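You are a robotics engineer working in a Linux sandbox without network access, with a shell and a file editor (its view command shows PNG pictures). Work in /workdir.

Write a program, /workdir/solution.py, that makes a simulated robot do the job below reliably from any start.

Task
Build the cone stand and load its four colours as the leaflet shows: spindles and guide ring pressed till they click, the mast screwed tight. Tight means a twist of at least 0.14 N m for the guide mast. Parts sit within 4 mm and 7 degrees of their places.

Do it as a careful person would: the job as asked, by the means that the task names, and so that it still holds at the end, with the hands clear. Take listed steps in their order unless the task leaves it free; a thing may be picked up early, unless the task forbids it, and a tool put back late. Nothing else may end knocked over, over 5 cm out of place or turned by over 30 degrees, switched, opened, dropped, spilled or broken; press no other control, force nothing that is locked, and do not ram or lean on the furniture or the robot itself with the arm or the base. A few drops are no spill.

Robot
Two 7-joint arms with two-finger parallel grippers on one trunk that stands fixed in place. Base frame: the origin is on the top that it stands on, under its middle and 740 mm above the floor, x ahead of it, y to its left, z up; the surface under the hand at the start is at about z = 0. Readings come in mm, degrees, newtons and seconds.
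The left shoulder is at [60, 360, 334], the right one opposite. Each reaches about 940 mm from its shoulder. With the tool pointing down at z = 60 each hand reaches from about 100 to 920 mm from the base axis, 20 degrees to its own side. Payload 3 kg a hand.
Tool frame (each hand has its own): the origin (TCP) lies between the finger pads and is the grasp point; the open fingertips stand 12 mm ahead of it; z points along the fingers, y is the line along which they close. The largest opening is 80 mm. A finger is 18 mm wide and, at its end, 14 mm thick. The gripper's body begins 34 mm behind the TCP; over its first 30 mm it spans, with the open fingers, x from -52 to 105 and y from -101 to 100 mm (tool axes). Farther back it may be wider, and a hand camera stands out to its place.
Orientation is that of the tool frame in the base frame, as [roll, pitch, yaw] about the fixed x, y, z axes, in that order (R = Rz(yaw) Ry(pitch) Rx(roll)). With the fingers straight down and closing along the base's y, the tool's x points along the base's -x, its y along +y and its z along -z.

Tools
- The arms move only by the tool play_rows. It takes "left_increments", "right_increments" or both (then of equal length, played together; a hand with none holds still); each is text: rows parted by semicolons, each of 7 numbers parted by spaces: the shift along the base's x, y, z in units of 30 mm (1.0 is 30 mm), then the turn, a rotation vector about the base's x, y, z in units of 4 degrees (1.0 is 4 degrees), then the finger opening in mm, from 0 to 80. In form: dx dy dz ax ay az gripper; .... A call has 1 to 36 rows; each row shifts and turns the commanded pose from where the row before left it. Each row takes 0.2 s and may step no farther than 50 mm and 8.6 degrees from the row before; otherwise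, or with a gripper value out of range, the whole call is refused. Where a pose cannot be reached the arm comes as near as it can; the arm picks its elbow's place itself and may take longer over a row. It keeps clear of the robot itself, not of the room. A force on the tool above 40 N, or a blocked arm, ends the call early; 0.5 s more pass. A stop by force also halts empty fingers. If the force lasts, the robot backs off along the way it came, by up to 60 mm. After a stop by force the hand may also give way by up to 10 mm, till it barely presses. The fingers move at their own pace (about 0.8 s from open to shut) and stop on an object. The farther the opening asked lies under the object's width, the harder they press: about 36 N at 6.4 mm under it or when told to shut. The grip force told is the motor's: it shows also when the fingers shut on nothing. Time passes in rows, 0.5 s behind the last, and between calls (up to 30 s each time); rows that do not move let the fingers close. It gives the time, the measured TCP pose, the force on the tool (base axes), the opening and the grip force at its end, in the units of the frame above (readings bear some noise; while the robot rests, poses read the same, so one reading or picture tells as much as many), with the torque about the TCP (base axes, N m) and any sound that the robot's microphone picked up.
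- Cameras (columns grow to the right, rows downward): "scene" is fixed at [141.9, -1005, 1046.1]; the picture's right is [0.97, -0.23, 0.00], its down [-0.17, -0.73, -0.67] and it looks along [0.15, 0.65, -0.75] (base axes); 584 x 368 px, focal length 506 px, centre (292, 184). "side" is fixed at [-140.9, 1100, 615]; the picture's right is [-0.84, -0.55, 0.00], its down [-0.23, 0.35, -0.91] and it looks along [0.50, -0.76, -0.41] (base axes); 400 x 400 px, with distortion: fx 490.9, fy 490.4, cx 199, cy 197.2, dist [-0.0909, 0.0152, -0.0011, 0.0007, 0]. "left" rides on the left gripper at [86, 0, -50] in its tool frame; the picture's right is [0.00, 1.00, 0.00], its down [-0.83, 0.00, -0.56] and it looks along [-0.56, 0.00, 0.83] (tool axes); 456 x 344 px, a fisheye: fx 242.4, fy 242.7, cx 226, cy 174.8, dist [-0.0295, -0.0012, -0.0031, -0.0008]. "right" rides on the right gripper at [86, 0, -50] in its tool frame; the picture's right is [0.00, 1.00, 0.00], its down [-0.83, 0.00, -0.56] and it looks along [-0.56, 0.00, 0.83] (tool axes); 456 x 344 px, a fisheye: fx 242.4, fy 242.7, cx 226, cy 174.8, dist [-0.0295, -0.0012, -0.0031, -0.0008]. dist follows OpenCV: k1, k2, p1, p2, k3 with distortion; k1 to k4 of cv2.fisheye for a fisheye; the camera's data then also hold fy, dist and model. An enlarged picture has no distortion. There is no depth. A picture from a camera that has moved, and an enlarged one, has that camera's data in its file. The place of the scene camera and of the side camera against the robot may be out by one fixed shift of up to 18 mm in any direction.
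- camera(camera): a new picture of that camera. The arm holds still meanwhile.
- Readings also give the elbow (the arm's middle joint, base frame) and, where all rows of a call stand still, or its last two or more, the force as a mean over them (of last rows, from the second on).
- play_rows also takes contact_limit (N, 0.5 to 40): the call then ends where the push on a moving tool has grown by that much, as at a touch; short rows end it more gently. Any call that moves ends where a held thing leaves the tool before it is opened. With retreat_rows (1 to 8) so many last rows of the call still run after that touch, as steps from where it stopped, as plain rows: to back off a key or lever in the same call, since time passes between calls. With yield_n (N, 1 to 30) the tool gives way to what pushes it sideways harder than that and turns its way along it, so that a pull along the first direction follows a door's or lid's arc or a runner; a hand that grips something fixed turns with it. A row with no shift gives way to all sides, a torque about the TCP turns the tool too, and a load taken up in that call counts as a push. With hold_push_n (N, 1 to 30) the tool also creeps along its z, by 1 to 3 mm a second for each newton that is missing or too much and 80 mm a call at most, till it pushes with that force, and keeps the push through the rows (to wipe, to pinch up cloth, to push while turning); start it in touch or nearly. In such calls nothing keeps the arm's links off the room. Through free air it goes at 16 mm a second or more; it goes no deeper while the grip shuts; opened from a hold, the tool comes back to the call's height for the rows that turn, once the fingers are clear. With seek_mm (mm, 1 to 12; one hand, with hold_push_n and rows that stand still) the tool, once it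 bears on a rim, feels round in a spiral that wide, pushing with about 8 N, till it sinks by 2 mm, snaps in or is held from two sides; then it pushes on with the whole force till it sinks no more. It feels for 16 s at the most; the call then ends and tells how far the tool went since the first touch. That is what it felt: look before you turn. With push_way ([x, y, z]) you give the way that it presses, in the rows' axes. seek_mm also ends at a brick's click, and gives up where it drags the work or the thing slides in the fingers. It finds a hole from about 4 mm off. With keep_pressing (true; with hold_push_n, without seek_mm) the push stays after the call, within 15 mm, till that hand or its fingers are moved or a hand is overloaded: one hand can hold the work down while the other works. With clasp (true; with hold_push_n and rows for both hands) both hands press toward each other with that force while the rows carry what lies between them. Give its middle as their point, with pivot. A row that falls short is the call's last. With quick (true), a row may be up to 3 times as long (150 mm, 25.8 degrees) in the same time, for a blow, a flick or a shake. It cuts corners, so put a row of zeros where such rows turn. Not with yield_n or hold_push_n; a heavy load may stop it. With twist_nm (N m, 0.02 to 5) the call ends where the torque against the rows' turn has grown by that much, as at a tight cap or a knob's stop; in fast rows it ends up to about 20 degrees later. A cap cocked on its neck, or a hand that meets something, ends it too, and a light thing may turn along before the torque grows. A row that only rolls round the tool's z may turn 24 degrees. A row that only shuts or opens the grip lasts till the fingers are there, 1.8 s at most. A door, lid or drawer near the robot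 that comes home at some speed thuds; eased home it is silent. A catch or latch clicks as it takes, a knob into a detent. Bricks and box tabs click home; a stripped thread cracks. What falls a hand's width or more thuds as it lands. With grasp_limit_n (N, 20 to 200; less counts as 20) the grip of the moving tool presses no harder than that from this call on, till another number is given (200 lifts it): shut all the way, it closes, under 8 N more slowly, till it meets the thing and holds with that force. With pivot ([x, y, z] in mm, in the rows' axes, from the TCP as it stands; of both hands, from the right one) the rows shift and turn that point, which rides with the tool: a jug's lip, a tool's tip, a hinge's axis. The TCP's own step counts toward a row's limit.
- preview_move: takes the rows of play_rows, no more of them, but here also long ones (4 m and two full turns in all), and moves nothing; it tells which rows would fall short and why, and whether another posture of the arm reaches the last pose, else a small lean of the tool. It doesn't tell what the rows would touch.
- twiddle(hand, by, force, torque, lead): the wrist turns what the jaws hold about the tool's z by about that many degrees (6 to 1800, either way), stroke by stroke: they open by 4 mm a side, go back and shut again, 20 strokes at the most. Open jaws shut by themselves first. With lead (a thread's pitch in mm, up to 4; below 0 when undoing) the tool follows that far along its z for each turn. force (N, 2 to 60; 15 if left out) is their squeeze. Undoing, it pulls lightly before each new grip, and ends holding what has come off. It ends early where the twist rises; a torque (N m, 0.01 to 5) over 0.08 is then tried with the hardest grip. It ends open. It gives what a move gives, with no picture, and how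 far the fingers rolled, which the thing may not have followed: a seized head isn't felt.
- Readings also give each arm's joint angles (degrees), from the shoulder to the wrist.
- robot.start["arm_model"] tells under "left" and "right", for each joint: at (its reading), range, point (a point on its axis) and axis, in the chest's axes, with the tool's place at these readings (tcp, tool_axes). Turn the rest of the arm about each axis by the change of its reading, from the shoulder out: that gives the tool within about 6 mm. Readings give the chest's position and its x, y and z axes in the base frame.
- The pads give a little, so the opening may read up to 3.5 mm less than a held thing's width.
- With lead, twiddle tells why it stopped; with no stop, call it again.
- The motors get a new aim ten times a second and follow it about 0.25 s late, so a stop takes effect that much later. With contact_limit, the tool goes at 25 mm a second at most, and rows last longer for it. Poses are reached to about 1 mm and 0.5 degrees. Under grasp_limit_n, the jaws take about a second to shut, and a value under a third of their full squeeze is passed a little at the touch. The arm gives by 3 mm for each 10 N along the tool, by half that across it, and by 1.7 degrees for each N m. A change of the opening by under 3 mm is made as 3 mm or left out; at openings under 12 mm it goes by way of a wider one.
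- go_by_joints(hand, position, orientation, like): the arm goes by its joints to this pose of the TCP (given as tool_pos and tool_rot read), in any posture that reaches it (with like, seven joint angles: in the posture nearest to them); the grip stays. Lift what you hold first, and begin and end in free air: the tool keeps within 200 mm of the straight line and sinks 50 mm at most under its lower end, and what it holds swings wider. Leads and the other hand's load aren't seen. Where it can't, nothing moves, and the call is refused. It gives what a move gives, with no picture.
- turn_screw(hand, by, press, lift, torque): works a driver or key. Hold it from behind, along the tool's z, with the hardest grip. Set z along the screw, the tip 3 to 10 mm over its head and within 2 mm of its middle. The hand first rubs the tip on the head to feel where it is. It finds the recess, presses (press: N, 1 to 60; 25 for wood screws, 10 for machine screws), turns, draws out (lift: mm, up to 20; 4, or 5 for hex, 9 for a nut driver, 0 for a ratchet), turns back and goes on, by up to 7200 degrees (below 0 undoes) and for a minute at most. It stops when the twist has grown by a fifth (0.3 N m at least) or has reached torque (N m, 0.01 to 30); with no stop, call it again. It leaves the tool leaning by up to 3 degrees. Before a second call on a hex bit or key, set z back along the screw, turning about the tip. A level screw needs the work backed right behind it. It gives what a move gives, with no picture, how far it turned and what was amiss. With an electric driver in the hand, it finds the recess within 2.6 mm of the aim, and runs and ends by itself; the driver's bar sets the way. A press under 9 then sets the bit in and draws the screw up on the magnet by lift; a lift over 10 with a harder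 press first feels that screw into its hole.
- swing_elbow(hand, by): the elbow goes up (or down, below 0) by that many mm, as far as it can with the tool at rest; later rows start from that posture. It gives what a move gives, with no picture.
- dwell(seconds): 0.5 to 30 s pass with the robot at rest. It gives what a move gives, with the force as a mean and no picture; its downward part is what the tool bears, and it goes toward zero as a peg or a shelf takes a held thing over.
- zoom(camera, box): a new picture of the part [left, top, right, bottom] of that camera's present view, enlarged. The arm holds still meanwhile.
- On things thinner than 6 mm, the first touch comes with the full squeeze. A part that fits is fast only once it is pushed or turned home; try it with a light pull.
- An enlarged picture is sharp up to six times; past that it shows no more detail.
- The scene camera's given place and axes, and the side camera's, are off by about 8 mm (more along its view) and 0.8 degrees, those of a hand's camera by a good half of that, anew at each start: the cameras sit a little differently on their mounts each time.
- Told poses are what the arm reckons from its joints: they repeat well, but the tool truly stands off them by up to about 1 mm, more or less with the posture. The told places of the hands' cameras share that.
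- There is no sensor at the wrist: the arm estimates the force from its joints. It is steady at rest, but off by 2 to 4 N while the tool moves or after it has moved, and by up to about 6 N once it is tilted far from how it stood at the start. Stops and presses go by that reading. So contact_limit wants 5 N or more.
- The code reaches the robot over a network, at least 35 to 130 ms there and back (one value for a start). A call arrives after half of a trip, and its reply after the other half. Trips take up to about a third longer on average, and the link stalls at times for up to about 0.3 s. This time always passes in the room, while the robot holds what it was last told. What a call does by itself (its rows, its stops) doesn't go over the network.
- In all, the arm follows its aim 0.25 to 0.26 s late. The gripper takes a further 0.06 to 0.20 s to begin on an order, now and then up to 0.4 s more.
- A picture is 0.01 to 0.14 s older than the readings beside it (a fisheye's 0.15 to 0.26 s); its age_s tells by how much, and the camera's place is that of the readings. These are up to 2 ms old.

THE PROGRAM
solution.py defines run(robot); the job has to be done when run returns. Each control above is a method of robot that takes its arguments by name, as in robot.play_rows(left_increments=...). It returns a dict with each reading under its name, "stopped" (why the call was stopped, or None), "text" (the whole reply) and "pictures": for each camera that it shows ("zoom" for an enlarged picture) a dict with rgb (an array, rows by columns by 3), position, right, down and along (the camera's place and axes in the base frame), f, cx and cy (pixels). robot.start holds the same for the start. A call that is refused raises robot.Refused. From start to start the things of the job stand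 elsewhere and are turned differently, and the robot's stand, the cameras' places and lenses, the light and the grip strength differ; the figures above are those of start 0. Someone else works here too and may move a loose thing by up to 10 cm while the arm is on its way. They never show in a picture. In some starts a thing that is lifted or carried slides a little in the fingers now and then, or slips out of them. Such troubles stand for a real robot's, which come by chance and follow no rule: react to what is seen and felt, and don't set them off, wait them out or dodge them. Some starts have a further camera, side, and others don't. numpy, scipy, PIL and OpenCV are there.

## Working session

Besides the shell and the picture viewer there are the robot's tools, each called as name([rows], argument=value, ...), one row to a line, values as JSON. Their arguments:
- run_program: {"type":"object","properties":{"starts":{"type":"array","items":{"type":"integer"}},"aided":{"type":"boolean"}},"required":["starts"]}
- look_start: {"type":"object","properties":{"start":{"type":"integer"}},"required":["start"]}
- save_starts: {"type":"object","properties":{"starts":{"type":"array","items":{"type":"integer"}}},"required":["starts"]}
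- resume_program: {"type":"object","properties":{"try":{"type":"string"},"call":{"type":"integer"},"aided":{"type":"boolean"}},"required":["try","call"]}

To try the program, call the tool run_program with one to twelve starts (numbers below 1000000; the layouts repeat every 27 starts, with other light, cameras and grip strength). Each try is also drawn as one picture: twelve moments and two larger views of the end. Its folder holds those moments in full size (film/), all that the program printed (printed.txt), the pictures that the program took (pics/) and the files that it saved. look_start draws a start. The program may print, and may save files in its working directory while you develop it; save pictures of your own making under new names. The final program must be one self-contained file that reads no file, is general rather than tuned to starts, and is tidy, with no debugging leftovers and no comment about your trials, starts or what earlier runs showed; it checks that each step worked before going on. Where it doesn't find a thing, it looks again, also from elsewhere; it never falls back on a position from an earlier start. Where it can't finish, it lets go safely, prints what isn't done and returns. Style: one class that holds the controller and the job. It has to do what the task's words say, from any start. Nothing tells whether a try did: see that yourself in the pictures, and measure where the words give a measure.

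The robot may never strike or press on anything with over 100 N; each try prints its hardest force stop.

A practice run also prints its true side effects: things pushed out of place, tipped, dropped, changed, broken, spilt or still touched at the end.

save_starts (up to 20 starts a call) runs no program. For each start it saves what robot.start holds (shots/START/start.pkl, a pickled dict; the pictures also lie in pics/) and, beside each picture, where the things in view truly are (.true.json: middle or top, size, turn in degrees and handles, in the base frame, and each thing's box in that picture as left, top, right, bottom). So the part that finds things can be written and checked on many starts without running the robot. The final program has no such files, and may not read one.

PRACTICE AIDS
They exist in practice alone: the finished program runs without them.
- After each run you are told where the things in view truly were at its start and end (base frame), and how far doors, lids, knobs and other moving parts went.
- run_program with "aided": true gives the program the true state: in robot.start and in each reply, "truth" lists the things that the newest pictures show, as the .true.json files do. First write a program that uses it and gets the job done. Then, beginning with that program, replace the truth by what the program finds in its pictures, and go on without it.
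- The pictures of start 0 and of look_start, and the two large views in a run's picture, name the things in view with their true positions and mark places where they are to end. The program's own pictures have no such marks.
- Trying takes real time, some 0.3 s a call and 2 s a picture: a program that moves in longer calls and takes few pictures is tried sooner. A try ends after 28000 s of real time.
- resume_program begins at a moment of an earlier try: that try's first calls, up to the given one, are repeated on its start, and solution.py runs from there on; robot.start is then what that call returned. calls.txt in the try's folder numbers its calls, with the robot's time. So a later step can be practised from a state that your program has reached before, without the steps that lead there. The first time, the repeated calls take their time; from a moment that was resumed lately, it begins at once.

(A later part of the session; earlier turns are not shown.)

```bash
cd /workdir && cat src/20_move.py src/30_see.py
```

```text
    # ------------------------------------------------------------------ motion

    @staticmethod
    def other(hand):
        return HANDS[1 - HANDS.index(hand)]

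    def between(self, hand, start, end, shares, swing):
        """Poses on a straight leg, or on a swing round the arm's own axis that the wrist can follow."""
        shares = np.asarray(shares, float)[:, None]
        if not swing:
            return start + shares * np.r_[end[:3] - start[:3], self.wrap(end[3] - start[3]), end[4] - start[4]]
        arm = self.arms[hand]
        first, last = (np.array([np.linalg.norm((p[:3] - arm.foot)[:2]), self.bearing(p[:3] - arm.foot), p[2],
                                 self.wrist_roll(hand, p), p[4]]) for p in (start, end))
        reach, bearing, height, roll, lean = (first + shares * (last - first)).T
        return np.c_[arm.foot[0] + reach * np.cos(np.radians(bearing)), arm.foot[1] + reach * np.sin(np.radians(bearing)),
                     height, bearing + 180 - arm.side * roll, lean]

    def steps_needed(self, hand, start, end, swing, shift, turn):
        change = np.diff(self.between(hand, start, end, np.linspace(0, 1, 9), swing), axis=0)
        return 8 * max(np.linalg.norm(change[:, :3], axis=1).max() / shift,
                       np.linalg.norm(change[:, 3:], axis=1).max() / turn)

    def rows(self, hand, rows, **options):
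        """Plays rows of (shift, rotation vector), minding the commanded pose."""
        arm = self.arms[hand]
        text = ";".join(" ".join("%.5f" % value for value in (*(shift / 30), *(turn / 4), arm.opening))
                        for shift, turn in rows)
        reply = self.call("play_rows", **{hand + "_increments": text}, **options)
        place, axes = arm.aim
        for shift, turn in rows:
            place, axes = place + shift, Rotation.from_rotvec(turn, degrees=True).as_matrix() @ axes
        now = self.measured(hand)
        followed = np.linalg.norm(now[0] - place) < 2 and np.abs(now[1] - axes).max() < 0.03
        arm.aim = (place, axes) if followed and not reply["stopped"] and "hold_push_n" not in options else now
        if reply["stopped"] and "left the tool" in reply["stopped"]:
            self.lose(hand)
        return reply

    def rest(self, hand, count=1, **options):
        return self.rows(hand, [(np.zeros(3), np.zeros(3))] * count, **options)

    def set_opening(self, hand, opening):
        self.arms[hand].opening = float(np.clip(opening, 0, 80))
        self.rest(hand)

    def leg(self, hand, goal, swing=False, speed=40.0):
        """A move through free air, which has to get there."""
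        if not self.glide(hand, goal, swing, speed)["stopped"] and not self.arrived(hand, goal):
            if np.linalg.norm(self.pose(hand)[:3] - goal[:3]) < 15:
                self.glide(hand, goal)
        if not self.arrived(hand, goal):
            raise self.Trouble("the %s hand did not get to its pose" % hand)

    def glide(self, hand, goal, swing=False, speed=40.0, **options):
        """One eased move toward a pose."""
        arm, start = self.arms[hand], self.pose(hand)
        start[:3] = arm.aim[0]
        needed = self.steps_needed(hand, start, goal, swing, speed, 7.0)
        count = int(np.ceil(needed)) + 1
        if count > 2 and "contact_limit" not in options:
            pace = np.minimum(np.minimum(np.arange(1, count + 2), np.arange(count + 1, 0, -1)) / 2.5, 1)
        else:
            pace = np.ones(count)
        poses = self.between(hand, start, goal, np.cumsum(pace) / pace.sum(), swing)
        skew = Rotation.from_matrix(arm.aim[1] @ self.axes(start).T).as_rotvec()
        place, axes = arm.aim
        rows = []
        for number, pose in enumerate(poses, 1):
            turned = Rotation.from_rotvec(skew * (1 - number / len(poses))).as_matrix() @ self.axes(pose)
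            rows.append((pose[:3] - place, Rotation.from_matrix(turned @ axes.T).as_rotvec(degrees=True)))
            place, axes = pose[:3], turned
        for first in range(0, len(rows), MAX_ROWS):
            reply = self.rows(hand, rows[first:first + MAX_ROWS], **options)
            if reply["stopped"]:
                break
        return reply

    def arrived(self, hand, goal):
        place, axes = self.measured(hand)
        return np.linalg.norm(place - goal[:3]) < 4 and np.abs(axes - self.axes(goal)).max() < 0.05

    def stand_off(self, hand, pose, height):
        """The pose at this height, drawn away from the other arm's column if that is near."""
        result = pose.copy()
        result[2] = height
        away = (pose[:3] - self.arms[self.other(hand)].foot)[:2]
        short = 290 - np.linalg.norm(away)
        if short > 0 and height > pose[2] + 60:
            toward_own = (self.arms[hand].foot - pose[:3])[:2]
            result[:2] += short * self.unit(self.unit(away) + self.unit(toward_own))
        return result

    def route(self, hand, start, angles, goal, spheres, load=None):
        """The lowest clear way over the loose things: its legs (pose, swing) and the joint angles at its end."""
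        arm, hang = self.arms[hand], 15.0
        if load is not None:
            hang = max((load[:, 3] - load[:, :3] @ self.axes(pose)[2]).max() for pose in (start, goal))
        lowest = CARRY_FLOOR + hang + (60 if load is None else 0)
        if np.linalg.norm((goal - start)[:2]) < 15 and abs(self.wrap(goal[3] - start[3])) < 20:
            gap, end = self.sweep(hand, self.between(hand, start, goal, np.linspace(0.25, 1, 4), False), angles,
                                  spheres, arm.opening, load)
            if gap > 2:
                return [(goal, False)], end
        best = None
        for height in np.arange(max(lowest, min(start[2], goal[2])), 470, 30.0):
            if height < max(start[2], goal[2]) - 100:
                continue
            over_start = self.stand_off(hand, start, max(height, start[2]))
            over_goal = self.stand_off(hand, goal, max(height, goal[2]))
            legs = [(over_start, False), (over_goal, True), (goal, False)]
            if np.any(over_goal[:2] != goal[:2]):
                legs.insert(2, (self.raised(goal, 30), False))
            if np.any(over_start[:2] != start[:2]):
                legs.insert(0, (self.raised(start, 30), False))
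            here, end, slack, used = start, angles, np.inf, []
            for pose, swing in legs:
                needed = self.steps_needed(hand, here, pose, swing, 22.0, 10.0)
                if needed > 0.05:
                    shares = np.linspace(0, 1, int(needed) + 2)[1:]
                    gap, end = self.sweep(hand, self.between(hand, here, pose, shares, swing), end, spheres,
                                          arm.opening, load)
                    slack = min(slack, gap - 12 if swing else gap - 1)
                    used.append((pose, swing))
                    if end is None:
                        break
                here = pose
            if slack > 0:
                return used, end
            if slack > -6 and (best is None or slack > best[0]):
                best = (slack, used, end)
        return best[1:] if best else (None, None)

    def travel(self, hand, goal):
        """Takes a hand, and what it holds, to a pose by a clear way."""
        arm = self.arms[hand]
        self.unpark(hand)
        load = self.load(arm.held)
        spheres = self.surroundings(hand)
        legs, _ = self.route(hand, self.pose(hand), self.joints(hand), goal, spheres, load)
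        if legs is None and load is None:
            self.withdraw(hand)
            legs, _ = self.route(hand, self.pose(hand), self.joints(hand), goal, spheres)
        if legs is None:
            raise self.Trouble("there is no clear way for the %s hand" % hand)
        for pose, swing in legs:
            self.leg(hand, pose, swing, 42.0 if load is None else 30.0)
            if swing and load is None:
                self.straighten(hand)

    def load(self, held):
        """The spheres of what a hand holds, in its tool frame."""
        return None if held is None else self.placed(held.thing.kind, held.foot, held.axis)

    def by_joints(self, hand, angles, place, axes):
        self.call("go_by_joints", hand=hand, position=[float(v) for v in place], like=[float(v) for v in angles],
                  orientation=Rotation.from_matrix(axes).as_euler("xyz", degrees=True).tolist())
        self.arms[hand].aim = self.measured(hand)

    def straighten(self, hand):
        """Brings an elbow that has wandered sideways back up, in free air."""
        pose = self.raised(self.pose(hand), 15)
        angles = self.solve(hand, pose)
        if angles is None or np.abs(angles - self.joints(hand)).max() < 20:
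            return
        if self.clearance(hand, angles, pose, self.surroundings(hand), self.arms[hand].opening) > 15:
            try:
                self.by_joints(hand, angles, pose[:3], self.axes(pose))
            except self.robot.Refused:
                pass

    def home(self, hand, bearing=0.0):
        """A pose high over the table, in easy reach, at this bearing outward from the arm's axis."""
        arm = self.arms[hand]
        direction = -arm.side * bearing
        return np.array([*(arm.foot + self.yawed(direction) @ [460, 0, 370]), direction + 180, 0.0])

    def withdraw(self, hand):
        """Lifts the hand out of where it is and takes it home."""
        pose = self.pose(hand)
        if pose[2] < 300:
            self.glide(hand, self.raised(pose, 30), contact_limit=15)
            over = self.stand_off(hand, pose, 300.0)
            while self.solve(hand, over, self.joints(hand)) is None and np.linalg.norm(over[:2] - [350, 0]) > 30:
                over[:2] += 25 * self.unit(np.array([350, 0]) - over[:2])
            self.leg(hand, over)
        self.leg(hand, self.home(hand), swing=True)
        self.straighten(hand)

    def parked_angles(self, hand, point):
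        """The idle posture: hand swung outward, the shoulder's narrow side facing the point."""
        arm = self.arms[hand]
        facing = float(np.clip(arm.side * self.bearing(point - arm.foot), -30, 70))
        if arm.facing is not None and (abs(facing - arm.facing) < 8 or np.linalg.norm((point - arm.foot)[:2]) > 380):
            facing = arm.facing
        return np.array([facing, -12, -75 - facing, 112, 0, 70, 0])

    def park(self, hand, point):
        """Gets an arm out of the way of work at this point."""
        arm = self.arms[hand]
        angles = self.parked_angles(hand, point)
        if arm.facing is None:
            self.travel(hand, self.home(hand, 75))
        if arm.facing != angles[0]:
            self.by_joints(hand, angles, *self.forward(hand, angles)[:2])
            arm.facing = angles[0]

    def unpark(self, hand):
        arm = self.arms[hand]
        if arm.facing is not None:
            pose = self.home(hand, 75)
            self.by_joints(hand, self.solve(hand, pose), pose[:3], self.axes(pose))
            arm.facing = None


    # ------------------------------------------------------------------ pictures

    def look(self, hand, point=None, radius=None):
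        """A view from a hand's camera: all that it sees, or enlarged round a point."""
        if not self.settled:
            self.call("dwell", seconds=0.7)
        if point is None:
            return self.view(hand, self.call("camera", camera=hand)["pictures"][hand])
        arm, (place, turn) = self.arms[hand], self.measured(hand)
        whole = SimpleNamespace(lens=arm.lens, eye=place + turn @ arm.mount[0], axes=turn @ arm.mount[1])
        half = max(38.0, arm.lens["f"] * np.arctan(radius / np.linalg.norm(point - whole.eye)))
        size = np.array(arm.lens["rgb"].shape[1::-1])
        half = min(half, size.min() / 2)
        middle = np.clip(self.project(whole, point), half, size - half)
        box = [int(value) for value in (*(middle - half), *(middle + half))]
        return self.view(hand, self.call("zoom", camera=hand, box=box)["pictures"]["zoom"])

    def view(self, hand, picture):
        arm, rgb = self.arms[hand], picture["rgb"].astype(np.float32)
        if arm.white is None:
            pixels = rgb[20:220, 80:-80].reshape(-1, 3)
            arm.white = np.median(pixels[pixels.sum(1) > np.median(pixels.sum(1))], axis=0)
        colour = cv2.GaussianBlur(rgb, (0, 0), 0.8) / arm.white
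        if picture.get("model") == "fisheye":
            arm.exposure = np.clip(np.percentile(colour[10:250, 50:-50].min(2), 82), 0.7, 1.5)
        view = SimpleNamespace(hand=hand, lens=picture, tool=self.measured(hand), opening=self.state[hand + "_width"],
                               hsv=cv2.cvtColor(colour / np.float32(arm.exposure), cv2.COLOR_RGB2HSV),
                               tone=np.log(rgb + 15), slopes={})
        view.eye, view.axes = self.camera_place(view, arm.camera_error)
        return view

    @staticmethod
    def camera_place(view, error):
        """The camera's place and axes, put right by its error (shift, turn) in the tool frame."""
        lens, turn = view.lens, view.tool[1]
        axes = np.array([lens["right"], lens["down"], lens["along"]]).T
        return (np.array(lens["position"]) + turn @ error[:3],
                Rotation.from_rotvec(turn @ error[3:], degrees=True).as_matrix() @ axes)

    @staticmethod
    def project(view, points):
        lens, local = view.lens, (points - view.eye) @ view.axes
        if lens.get("model") == "fisheye":
            aside = np.maximum(np.linalg.norm(local[..., :2], axis=-1), 1e-9)
            angle = np.minimum(np.arctan2(aside, local[..., 2]), 1.5)
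            scale = angle * np.polyval([*lens["dist"][::-1], 1], angle ** 2) / aside
        else:
            scale = 1 / np.maximum(local[..., 2], 1e-3)
        return local[..., :2] * scale[..., None] * [lens["f"], lens.get("fy", lens["f"])] + [lens["cx"], lens["cy"]]

    @staticmethod
    def sample(image, pixels):
        pixels = np.clip(pixels, -1e4, 1e4).astype(np.float32)
        return cv2.remap(image, pixels[..., 0], pixels[..., 1], cv2.INTER_LINEAR)

    def tint(self, view, name):
        """How well each pixel has this colour, from 0 to 1."""
        hue, slack, saturation, brightness = TINTS[name]
        off = np.abs(self.wrap(view.hsv[..., 0] - hue))
        return (np.interp(off, (slack / 2, slack), (1, 0)) * np.interp(view.hsv[..., 1], saturation, (0, 1, 1, 0))
                * np.interp(view.hsv[..., 2], brightness, (0, 1, 1, 0))).astype(np.float32)

    def in_sight(self, view, points):
        """Which points lie in the picture, with no finger before them."""
        pixels, (place, turn) = self.project(view, points), view.tool
        seen = np.all((pixels > 3) & (pixels < np.array(view.tone.shape[1::-1]) - 4), axis=-1)
        eye = (view.eye - place) @ turn
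        rays = (points - view.eye) @ turn
        rays = np.where(np.abs(rays) < 1e-9, 1e-9, rays)
        for low, high in self.hand_boxes(view.opening)[[0, -4, -3, -2, -1]]:
            first, second = (low - eye) / rays, (high - eye) / rays
            enters, leaves = np.minimum(first, second).max(-1), np.maximum(first, second).min(-1)
            seen &= ~((enters < leaves) & (enters > 0) & (enters < 1))
        return seen

    def unhidden(self, view, points, without=()):
        """Which points are in sight, with no known part before them."""
        seen = self.in_sight(view, points)
        spheres, held = [self.standing(without)], self.arms[view.hand].held
        if held is not None and not any(held.thing is skipped for skipped in without):
            spheres.append(self.placed(held.thing.kind, *self.carried(held, *view.tool)))
        if self.sheet is not None:
            spheres.append(self.sheet_spheres())
        spheres = np.vstack(spheres)
        rays, offsets = points - view.eye, spheres[:, :3] - view.eye
        share = np.clip(rays @ offsets.T / (rays ** 2).sum(1)[:, None], 0, 1)
        apart = np.linalg.norm(share[..., None] * rays[:, None] - offsets, axis=2)
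        return seen & ~np.any((apart < spheres[:, 3]) & (share < 0.98), axis=1)

    def spots(self, view, tint, height, half, yaws=(0,), count=4):
        """The best places (x, y, yaw) for a patch of a colour at a height: a disc, or a rectangle of two halves."""
        step = 2.0
        xs, ys = (np.arange(low, high, step) for low, high in TABLE)
        ground = np.stack([*np.meshgrid(xs, ys, indexing="ij"), np.full((len(xs), len(ys)), height)], axis=-1)
        chart = self.sample(self.tint(view, tint), self.project(view, ground)) * self.in_sight(view, ground)
        reach = np.arange(-int(np.linalg.norm(half) / step + 8), int(np.linalg.norm(half) / step + 8) + 1) * step
        patch = np.stack(np.meshgrid(reach, reach, indexing="ij"), axis=-1)
        scores = []
        for yaw in yaws:
            outside = (np.linalg.norm(patch, axis=-1) - half if np.isscalar(half)
                       else (np.abs(patch @ self.yawed(yaw)[:2, :2]) - half).max(-1))
            inner, band = outside <= 0, (outside > 3) & (outside < 14)
            scores.append(cv2.filter2D(chart.astype(np.float32), -1, inner / inner.sum() - 0.8 * band / band.sum()))
        best, which, found = np.max(scores, axis=0), np.argmax(scores, axis=0), []
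        while len(found) < count and best.max() > 0.08:
            i, j = np.unravel_index(best.argmax(), best.shape)
            found.append(np.array([xs[i], ys[j], yaws[which[i, j]]], float))
            cv2.circle(best, (int(j), int(i)), int(max(1.4 * np.min(half), 20) / step), 0, -1)
        return found

    # ------------------------------------------------------------------ fitting edges

    def edge_strength(self, view, points, directions, blur):
        """How clearly the picture has an edge along each direction at each point, from 0 to 1."""
        blur = round(1.2 * 1.4 ** max(0, round(np.log(blur / 1.2) / np.log(1.4))), 2)
        if blur not in view.slopes:
            soft = cv2.GaussianBlur(view.tone, (0, 0), blur) * (0.31 * np.hypot(blur, 1.0))
            view.slopes[blur] = cv2.Sobel(soft, -1, 1, 0), cv2.Sobel(soft, -1, 0, 1)
        pixels = self.project(view, points)
        along = self.unit(self.project(view, points + 0.1 * directions) - pixels)
        across_x, across_y = (self.sample(slope, pixels) for slope in view.slopes[blur])
        cos, sin = along[..., :1], along[..., 1:]
        strength = np.maximum(np.linalg.norm(across_y * cos - across_x * sin, axis=-1)
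                              - np.linalg.norm(across_x * cos + across_y * sin, axis=-1), 0)
        return strength / (strength + 0.1)

    def match(self, view, edges, pivot, freedoms):
        """Moves model edges (point, direction) onto the picture's.

        Each freedom is the largest shift and turn about the pivot that is tried, as six numbers.
        Returns the shift, the turn and how well the edges then fit, from 0 to 1.
        """
        if len(edges) < 8:
            return np.zeros(3), np.eye(3), 0.0
        freedoms = np.array(freedoms, float)

        def moved(amounts):
            twists = amounts @ freedoms
            turns = Rotation.from_rotvec(twists[:, 3:], degrees=True).as_matrix().transpose(0, 2, 1)
            return pivot + twists[:, None, :3] + (edges[:, :3] - pivot) @ turns, edges[:, 3:] @ turns

        def scores(amounts, blur):
            return self.edge_strength(view, *moved(amounts), blur).mean(1)

        size = len(freedoms)
        pixels = self.project(view, edges[:, :3])
        across = self.unit(self.project(view, edges[:, :3] + 0.1 * edges[:, 3:]) - pixels)[:, ::-1] * [1, -1]
        sway = ((self.project(view, moved(0.01 * np.eye(size))[0]) - pixels) * across).sum(-1) * 100
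        spans = np.maximum(np.sqrt((sway ** 2).mean(1)), 1.0)
        coarse = max(1.2, (np.prod(2 * spans) / 1500) ** (1 / size))
        grid = np.array(list(itertools.product(*(np.linspace(-1, 1, 2 * int(np.ceil(span / coarse)) + 1)
                                                 for span in spans))))
        values, vectors = np.linalg.eigh(sway @ sway.T / len(edges))
        around = np.array(list(itertools.product((0, -1, 1), repeat=size))) @ (vectors / np.sqrt(values + 4)).T
        ranking, best = scores(grid, 0.9 * coarse), (-1.0, None)
        for _ in range(4):
            amounts, step = grid[ranking.argmax()], coarse / 1.5
            ranking[np.abs((grid - amounts) * spans).max(1) < 2.5 * coarse] = -1
            while step > 0.12:
                trials = np.clip(amounts + step * around, -1, 1)
                results = scores(trials, max(1.2, step))
                amounts = trials[results.argmax()]
                step *= 0.5 if results.argmax() == 0 else 0.93
            best = max(best, (results.max(), amounts), key=lambda entry: entry[0])
        twist = best[1] @ freedoms
        return twist[:3], Rotation.from_rotvec(twist[3:], degrees=True).as_matrix(), float(best[0])

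    @staticmethod
    def level_freedoms(shift, turn=0.0, lift=0.0):
        rows = [[shift, 0, 0, 0, 0, 0], [0, shift, 0, 0, 0, 0], [0, 0, lift, 0, 0, 0], [0, 0, 0, 0, 0, turn]]
        return [row for row in rows if any(row)]

    def line(self, start, end, count):
        """Edge points (point, direction) on a line."""
        start, end = np.asarray(start, float), np.asarray(end, float)
        shares = (np.arange(count)[:, None] + 0.5) / count
        return np.c_[start + shares * (end - start), np.tile(self.unit(end - start), (count, 1))]

    @staticmethod
    def circle(middle, radius, count):
        """Edge points on a level circle."""
        angles = 2 * np.pi * np.arange(count) / count
        cos, sin, zero = np.cos(angles), np.sin(angles), np.zeros(count)
        return np.c_[middle + radius * np.c_[cos, sin, zero], -sin, cos, zero]

    def slab_edges(self, slab, half, top, eye):
        corners = np.array([[1, 1], [-1, 1], [-1, -1], [1, -1]]) * half
        edges = []
        for first, second in zip(corners, np.roll(corners, -1, axis=0)):
            count = int(np.linalg.norm(second - first) / 8)
            middle = self.on(slab, (first + second) / 2, 0)
            faces_eye = (eye - middle)[:2] @ (middle - slab)[:2] > 0
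            edges += [self.line(self.on(slab, first, z), self.on(slab, second, z), count)
                      for z in ((top, 0) if faces_eye else (top,))]
        return np.vstack(edges)

    def part_edges(self, kind, foot, axis, eye):
        """The rims and flanks of a round part that show from the eye."""
        part, frame = PARTS[kind], self.frame_along(axis)
        outline, local = np.array(part["outline"], float), (eye - foot) @ frame
        edges = [self.circle(z * UP, radius, int(12 + 1.4 * radius)) for radius, z in part["rims"]]
        for (r0, z0), (r1, z1) in zip(outline, outline[1:]):
            share = (r0 + (r1 - r0) * (local[2] - z0) / max(z1 - z0, 1e-9)) / np.linalg.norm(local[:2])
            if z1 - z0 > 4 and abs(share) < 1:
                for angle in np.arctan2(local[1], local[0]) + np.array([1, -1]) * np.arccos(share):
                    out = np.array([np.cos(angle), np.sin(angle), 0])
                    edges.append(self.line(r0 * out + z0 * UP, r1 * out + z1 * UP, int(np.clip((z1 - z0) / 2.5, 2, 20))))
        edges = np.vstack(edges)
        rays = edges[:, None, :3] + np.geomspace(1, 190, 45)[:, None] * self.unit(local - edges[:, :3])[:, None]
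        solid = np.interp(rays[..., 2], outline[:, 1], outline[:, 0], left=0, right=0)
        edges = edges[~np.any(np.linalg.norm(rays[..., :2], axis=2) < solid - 0.25, axis=1)]
        return np.c_[foot + edges[:, :3] @ frame.T, edges[:, 3:] @ frame.T]

    def fit_part(self, view, thing, foot, axis, freedoms, pivot=None, sunk_below=-np.inf, least_shown=0.4):
        """The foot and axis of a part near a guess, and how well its edges fit."""
        pivot = foot if pivot is None else pivot
        for scale in (1.0, 0.25):
            edges = self.part_edges(thing.kind, foot, axis, view.eye)
            edges = edges[edges[:, 2] >= sunk_below - 0.5]
            seen = self.unhidden(view, edges[:, :3], [thing])
            shift, turn, score = self.match(view, edges[seen], pivot, scale * np.array(freedoms, float))
            foot, axis, pivot = pivot + shift + turn @ (foot - pivot), turn @ axis, pivot + shift
        return foot, axis, score * min(1.0, seen.mean() / least_shown)

    def fit_slab(self, view, slab, edges, shift, turn):
        """The place (x, y, yaw) of a slab near a guess, and how well its edges fit."""
        seen = self.unhidden(view, edges[:, :3])
        moved, turned, score = self.match(view, edges[seen], self.on(slab, (0, 0), 0), self.level_freedoms(shift, turn))
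        return slab + [*moved[:2], self.bearing(turned[:, 0])], score * min(1.0, seen.mean() / 0.25)

    def tint_at(self, view, name, points):
        """The mean of a colour over those of the points that are in sight."""
        values = self.sample(self.tint(view, name), self.project(view, points)[None])[0]
        seen = self.in_sight(view, points)
        return float(values[seen].mean()) if seen.any() else 0.0
```

```bash
cd /workdir && cat src/40_find.py src/50_plan.py
```

```text
    # ------------------------------------------------------------------ finding things

    def plate_edges(self, slab, eye):
        holes = [self.circle(self.on(slab, hole, PLATE_TOP), HOLE_RADIUS, 14) for hole in HOLES
                 if not any(thing.seat is not None and np.all(thing.seat == hole) for thing in self.things)]
        return np.vstack([self.slab_edges(slab, (PLATE_HALF, PLATE_HALF), PLATE_TOP, eye), *holes])

    def fit_plate(self, view, slab, shift=14.0, turn=6.0):
        return self.fit_slab(view, slab, self.plate_edges(slab, view.eye), shift, turn)

    def set_plate(self, slab):
        self.plate = slab
        for thing in self.things:
            if thing.seat is not None:
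                thing.foot = self.on(slab, thing.seat, thing.foot[2])

    def set_block(self, slab):
        self.block = slab
        for thing in self.things:
            if thing.slot is not None:
                thing.foot = self.on(slab, (thing.slot, 0), PIN_IN_BLOCK[thing.kind])

    def find_plate(self, views):
        """Looks for the plate all over the table; its yellow label tells the front."""
        label = [(-87, y) for y in range(-32, 33, 4)]
        best = (GOOD_FIT, None)
        for view in views:
            for spot in self.spots(view, "teal", PLATE_TOP, (PLATE_HALF, PLATE_HALF), range(0, 90, 10), 2):
                slab, score = self.fit_plate(view, spot, 25, 12)
                turned = [np.array([*slab[:2], self.wrap(slab[2] + turn)]) for turn in (0, 90, 180, 270)]
                yellow = [self.tint_at(view, "yellow", np.array([self.on(one, point, PLATE_TOP) for point in label]))
                          for one in turned]
                if max(yellow) > 0.15 and sorted(yellow)[2] < max(yellow) / 2:
                    best = max(best, (score, turned[int(np.argmax(yellow))]), key=lambda entry: entry[0])
        if best[1] is not None:
            self.set_plate(best[1])
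        return best[1] is not None

    def find_block(self, views):
        best = (GOOD_FIT, None)
        for view in views:
            for spot in self.spots(view, "brown", BLOCK_TOP, BLOCK_HALF, range(0, 180, 6), 1):
                slab, score = self.fit_slab(view, spot, self.slab_edges(spot, BLOCK_HALF, BLOCK_TOP, view.eye), 18, 6)
                best = max(best, (score, slab), key=lambda entry: entry[0])
        if best[1] is not None:
            before = 0.0 if self.block is None else self.block[2]
            self.set_block(np.array([*best[1][:2], before + self.wrap(best[1][2] - before, 180)]))
        return best[1] is not None

    def sort_pins(self, views):
        """Tells which slot of the block holds the mast; the spindles stand in the others."""
        mast, *spindles = [thing for thing in self.things if thing.kind in PIN_IN_BLOCK]
        scores = [sum(self.fit_part(view, mast, self.on(self.block, (slot, 0), PIN_IN_BLOCK["mast"]), UP,
                                    self.level_freedoms(8), sunk_below=110)[2] for view in views)
                  for slot in BLOCK_SLOTS]
        mast.slot = BLOCK_SLOTS[int(np.argmax(scores))]
        others = sorted((slot for slot in BLOCK_SLOTS if slot != mast.slot), key=lambda slot: abs(slot - mast.slot))
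        for spindle, slot in zip(spindles, others):
            spindle.slot = slot
        self.set_block(self.block)

    def fit_panel(self, view, sheet, shift, turn):
        """The leaflet's place from the dark square of its view from above."""
        corners = PANEL_MIDDLE + PANEL_HALF * np.array([[1, 1], [-1, 1], [-1, -1], [1, -1], [1, 1]])
        points = [self.on_sheet(sheet, *corner) for corner in corners]
        edges = np.vstack([self.line(start, end, 20) for start, end in zip(points, points[1:])])
        pivot, seen = self.on_sheet(sheet, *PANEL_MIDDLE), self.in_sight(view, edges[:, :3])
        moved, turned, score = self.match(view, edges[seen], pivot, self.level_freedoms(shift, turn))
        origin = pivot + moved + turned @ (self.on_sheet(sheet, 0, 0) - pivot)
        return np.array([*origin[:2], sheet[2] + self.bearing(turned[:, 0])]), score * min(1.0, seen.mean() / 0.7)

    def read_panel(self, view, sheet):
        """The colour at each corner of the plate as the panel shows it, or None if it is not clear."""
        ring = np.vstack([self.circle(np.zeros(3), radius, 16)[:, :2] for radius in (6.5, 8, 9.5)])
        shares = np.array([[self.tint_at(view, colour, np.array([
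            self.on_sheet(sheet, *point) for point in PANEL_MIDDLE + PANEL_SCALE * np.array([-y, x]) + ring]))
            for colour in COLOURS] for x, y in CORNERS])
        order = shares.argmax(1)
        clear = len(set(order)) == len(COLOURS) and np.all(shares.max(1) > 0.04 + 2 * np.sort(shares, axis=1)[:, -2])
        front = np.array([self.on_sheet(sheet, *(PANEL_MIDDLE + [x, 3.5 - PANEL_HALF])) for x in range(-14, 15, 2)])
        return [COLOURS[index] for index in order] if clear and self.tint_at(view, "yellow", front) > 0.1 else None

    def read_leaflet(self, view):
        """Finds the leaflet in a view that the hand still has, and reads the cones' places off it."""
        middle = self.on_sheet(np.zeros(3), *PANEL_MIDDLE)
        guesses = []
        for spot in self.spots(view, "teal", middle[2], (PANEL_HALF, PANEL_HALF), range(-40, 41, 10), 12):
            if self.plate is None or np.linalg.norm((spot - self.plate)[:2]) > 130:
                origin = spot[:2] - (self.yawed(spot[2]) @ middle)[:2]
                guesses.append(self.fit_panel(view, np.array([*origin, spot[2]]), 16, 25))
        for sheet, score in sorted(guesses, key=lambda guess: -guess[1])[:2]:
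            if score > GOOD_FIT:
                close = self.look(view.hand, self.on_sheet(sheet, *PANEL_MIDDLE), 75)
                sheet, score = self.fit_panel(close, sheet, 6, 8)
                plan = self.read_panel(close, sheet) if score > GOOD_FIT else None
                if plan:
                    self.sheet, self.plan = sheet, plan
                    return

    def skin(self, kind, foot, axis, eye):
        """Points on the coloured part of a thing, on the side toward the eye."""
        frame = self.frame_along(axis)
        toward = self.unit(((eye - foot) @ frame) * [1, 1, 0])
        points = []
        for radius, height in PARTS[kind]["skin"]:
            circle = self.circle(height * UP, radius, 16)[:, :3]
            points.append(circle[circle @ toward > 0.3 * radius])
        return foot + np.vstack(points) @ frame.T

    def recognise(self, view, thing, foot, axis, freedoms, **options):
        """Fits a part near a guess; the score counts only if the colour is right as well."""
        foot, axis, score = self.fit_part(view, thing, foot, axis, freedoms, **options)
        coloured = self.tint_at(view, thing.tint, self.skin(thing.kind, foot, axis, view.eye))
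        return foot, axis, score * min(1.0, coloured / 0.3)

    def sightings(self, view, thing):
        """The places (score, foot, axis) where a part like this one stands on the table."""
        height, radius, reach = {"pad": (9, 27, 12), "cone": (55, 24, 25), "ring": (20, 12, 12)}[thing.kind]
        found = []
        for spot in self.spots(view, thing.tint, height, radius, count=8 if thing.kind == "pad" else 3):
            foot, axis, score = self.recognise(view, thing, np.array([*spot[:2], 0]), UP, self.level_freedoms(reach))
            slant = np.linalg.norm((foot - view.eye)[:2]) / view.eye[2]
            if score > PARTS[thing.kind]["sure"] and slant < 1.5:
                found.append((score - 0.1 * slant, foot, axis))
        return found

    def find_loose(self, views, things):
        """Looks for these parts all over the table; those that are not seen keep their places."""
        seen, found = {}, []
        for thing in things:
            if thing.name not in seen:
                seen[thing.name] = sorted((sighting for view in views for sighting in self.sightings(view, thing)),
                                          key=lambda sighting: -sighting[0])
            taken = [other.foot for other in self.things if other.name == thing.name and other.foot is not None
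                     and (any(other is one for one in found) or not any(other is one for one in things))]
            for _, foot, axis in seen[thing.name]:
                if all(np.linalg.norm((foot - place)[:2]) > 35 for place in taken):
                    thing.foot, thing.axis, thing.slot, thing.seat = foot, axis, None, None
                    found.append(thing)
                    break
        return found

    def loose(self):
        """The parts that lie on the table, or should."""
        held = [arm.held.thing for arm in self.arms.values() if arm.held is not None]
        return [thing for thing in self.things if thing.slot is None and thing.seat is None
                and not any(thing is one for one in held)]

    def refresh(self, view):
        """Checks that what lies round the hand is where it was, and finds it anew if not."""
        def near(place, distance):
            return np.linalg.norm((place - view.tool[0])[:2]) < distance

        if near(self.plate, 200):
            slab, score = self.fit_plate(view, self.plate)
            if score < GOOD_FIT:
                self.find_plate([view])
            elif near(self.plate, 110):
                self.set_plate(slab)
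        if near(self.block, 170):
            slab, score = self.fit_slab(view, self.block, self.slab_edges(self.block, BLOCK_HALF, BLOCK_TOP, view.eye),
                                        12, 5)
            if score < GOOD_FIT:
                self.find_block([view])
            elif near(self.block, 110):
                self.set_block(slab)
        gone = [thing for thing in self.loose() if thing.foot is not None and near(thing.foot, 170)
                and self.recognise(view, thing, thing.foot, thing.axis, self.level_freedoms(10))[2]
                < PARTS[thing.kind]["sure"]]
        self.find_loose([view], gone)

    # ------------------------------------------------------------------ survey and calibration

    def take_stock(self, views):
        """Takes in whatever of the job is not yet known."""
        if self.plate is None:
            self.find_plate(views)
        if self.block is None and self.find_block(views):
            self.sort_pins(views)
        for view in views:
            if self.plan is None:
                self.read_leaflet(view)
        self.find_loose(views, [thing for thing in self.loose() if thing.foot is None and thing.kind not in PIN_IN_BLOCK])

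    def survey(self):
        """Looks over the table with both hands, and from further places while anything is missing."""
        for hand in HANDS:
            x, y = self.pose(hand)[:2]
            self.leg(hand, np.array([min(x, 440), y, 360, 180, 0]))
        for x, aside, z, lean in ((380, 240, 340, 20), (400, 330, 380, 25), (400, 170, 360, 5), (330, 400, 360, 30)):
            for hand in HANDS:
                self.leg(hand, np.array([x, -aside * self.arms[hand].side, z, 180, lean], float), swing=True)
            self.take_stock([self.look(hand) for hand in HANDS])
            if self.plate is not None and self.plan and all(thing.foot is not None for thing in self.things):
                return
        if self.plate is None or self.block is None or self.plan is None:
            raise self.Trouble("the plate, the block or the leaflet was not found")

    def sight_holes(self, hand, roll, lean):
        """A view of the plate with the wrist so turned, and the pixels of the holes that show in it."""
        arm, middle = self.arms[hand], self.on(self.plate, (0, 0), PLATE_TOP)
        heading = self.bearing(middle - arm.foot) + 180 - arm.side * roll
        spheres = self.surroundings(hand)
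        for height in (130, 160, 190, 220, 250):
            pose = np.array([*middle[:2], height, heading, lean])
            if self.sweep(hand, [pose], None, spheres, arm.opening)[0] > 25:
                break
        else:
            return []
        self.travel(hand, pose)
        view = self.look(hand, middle, 105)
        slab, score = self.fit_plate(view, self.plate, 20, 4)
        sighted = []
        for hole in HOLES:
            point = self.on(slab, hole, PLATE_TOP)
            shift, _, score = self.match(view, self.circle(point, HOLE_RADIUS, 24), point, self.level_freedoms(6))
            if score > 0.75 and self.unhidden(view, point[None])[0]:
                sighted.append((view, hole, self.project(view, point + shift)))
        return sighted

    def calibrate(self, hand):
        """Finds how the hand's camera truly sits, from the plate's holes seen with the wrist turned several ways."""
        def misses(values):
            rows = []
            for view, hole, pixel in sighted:
                view.eye, view.axes = self.camera_place(view, values[:6])
                point = self.on(values[6:], hole, PLATE_TOP)
                rows.append((self.project(view, point) - pixel) * np.linalg.norm(point - view.eye) / view.lens["f"])
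            return np.r_[np.ravel(rows), 0.03 * values[:3], 0.3 * values[3:6]]

        self.park(self.other(hand), self.on(self.plate, (0, 0), 0))
        for _ in range(3):
            sighted = []
            for roll, lean in ((0, 25), (70, 0), (-20, -18), (-100, 25), (-170, 0)):
                sighted += self.sight_holes(hand, roll, lean)
            if len(sighted) >= 14:
                fit = least_squares(misses, np.r_[np.zeros(6), self.plate], loss="soft_l1", f_scale=0.4)
                if np.percentile(np.abs(fit.fun), 85) < 0.8:
                    self.arms[hand].camera_error = fit.x[:6]
                    self.set_plate(fit.x[6:])
                    return
            self.travel(hand, np.array([*self.plate[:2], 300, self.pose(hand)[3], 20]))
            self.find_plate([self.look(hand)])
        raise self.Trouble("the %s camera could not be calibrated" % hand)

    # ------------------------------------------------------------------ choosing grips and placings

    def grip_pose(self, thing, heading, lean):
        """The pose at which the fingers hold an upright part."""
        pose = np.array([0, 0, 0, heading, lean], float)
        axes = self.axes(pose)
        pose[:3] = thing.foot + PARTS[thing.kind]["grip"] * thing.axis - PAD_AHEAD * axes[:, 2]
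        pose[2] = max(pose[2], thing.foot[2] + 1.5 - 12 * axes[2, 2] + 9 * abs(axes[2, 0]))
        return pose

    def hover_pose(self, thing, grip):
        """The pose over a grip from which the part is looked at."""
        top = thing.foot[2] + PARTS[thing.kind]["outline"][-1][1] * max(thing.axis[2], 0)
        return self.raised(grip, max(top + 40, 120) - grip[2])

    @staticmethod
    def holding(thing, place, axes):
        """How a part lies in the tool frame once the fingers have centred it."""
        return SimpleNamespace(thing=thing, foot=(thing.foot - place) @ axes * [1, 0, 1], axis=thing.axis @ axes,
                               spoke=thing.spoke @ axes)

    @staticmethod
    def carried(held, place, axes):
        """The foot and axis of a held part in the base frame."""
        return place + axes @ held.foot, axes @ held.axis

    def held_pose(self, held, foot, heading):
        """The pose that stands a held part upright on this foot; the ring's spokes go square to the plate."""
        pose = np.array([0, 0, 0, heading, np.degrees(np.arctan2(held.axis[0], -held.axis[2]))])
        if held.thing.kind == "ring":
            pose[3] += self.wrap(self.plate[2] - self.bearing(self.axes(pose) @ held.spoke), 45)
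        pose[:3] = foot - self.axes(pose) @ held.foot
        return pose

    def seat_poses(self, held, seat, heading):
        """The pose over a seat and the one at which the part is let go."""
        part = PARTS[held.thing.kind]
        last = self.held_pose(held, self.on(self.plate, seat, part["home"]), heading)
        over = self.raised(last, part["entry"] - part["home"] + 32)
        if held.thing.kind == "pad":
            last[2] = PAD_RELEASE
        return over, last

    def cost(self, hand, over, last, spheres, opening):
        """What speaks against going straight down from one pose to another, and the joint angles at the first."""
        poses = self.between(hand, over, last, (1, 0.75, 0.4, 0), False)
        gap, angles = self.sweep(hand, poses[:1], None, spheres, opening)
        if gap > 1:
            more, angles = self.sweep(hand, poses[1:], angles, spheres, opening)
            gap = min(gap, more)
        if gap <= 1:
            return np.inf, None
        limits = self.arms[hand].limits
        room = np.minimum(angles - limits[:, 0], limits[:, 1] - angles)
        return (2 * max(0, 15 - gap) + np.maximum(15 - room, 0).sum() + max(0, 55 - angles[3]) / 2
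                + abs(angles[6]) / 40), angles

    def placings(self, hand, held, seat, spheres):
        """The ways (cost, heading, pose over the seat) to put a held part on its seat, the best first."""
        ways = []
        for heading in self.plate[2] + np.arange(0, 360, 45 if held.thing.kind == "ring" else 15):
            over, last = self.seat_poses(held, seat, heading)
            cost = self.cost(hand, over, last, spheres, PARTS[held.thing.kind]["opening"])[0]
            if cost < np.inf:
                ways.append((cost + self.grudge(held.thing, hand, over), heading, over))
        return sorted(ways, key=lambda way: way[0])

    def grudge(self, thing, hand, pose):
        """The added cost of a pose that is like one that has failed with this part."""
        return sum(12.0 + 25 * (abs(self.wrap(pose[3] - old[3])) < 25) for used, old in thing.failed
                   if used == hand and np.linalg.norm((pose - old)[:2]) < 40)

    def choose_grip(self, thing, seat):
        """The hand, heading and lean with which a part can best be taken up and brought to its seat."""
        options, scenes = [], {}
        for hand in HANDS:
            parked = self.parked_angles(self.other(hand), thing.foot)
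            scenes[hand] = self.surroundings(hand, [thing], parked)
        for lean in (0,) if thing.kind == "mast" else (0, 12, 22, -12, 32, -22):
            for hand in HANDS:
                base = 0.6 * abs(lean) + 4 * (lean < 0) + 6 * (self.arms[hand].facing is not None)
                if len(options) >= 6 and base > min(option[0] for option in options):
                    continue
                grips = []
                for heading in np.arange(0, 360, 15) + (0 if thing.slot is None else self.block[2]):
                    grip = self.grip_pose(thing, heading, lean)
                    over = self.hover_pose(thing, grip)
                    cost, angles = self.cost(hand, over, grip, scenes[hand], PARTS[thing.kind]["opening"])
                    if cost < np.inf:
                        grips.append((cost + self.grudge(thing, hand, grip), grip, over, angles))
                grips = sorted(grips, key=lambda entry: entry[0])[:4]
                if grips:
                    held = self.holding(thing, grips[0][1][:3], self.axes(grips[0][1]))
                    for more, _, target in self.placings(hand, held, seat, scenes[hand])[:2]:
                        options += [(base + cost + more, hand, grip, over, angles, held, target)
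                                    for cost, grip, over, angles in grips]
        for _, hand, grip, over, angles, held, target in sorted(options, key=lambda option: option[0])[:30]:
            if (self.route(hand, over, angles, self.home(hand), scenes[hand])[0] is not None
                    and self.route(hand, over, angles, target, scenes[hand], self.load(held))[0] is not None):
                return hand, grip[3], grip[4]
        raise self.Trouble("no hand can get at the %s" % thing.name)
```

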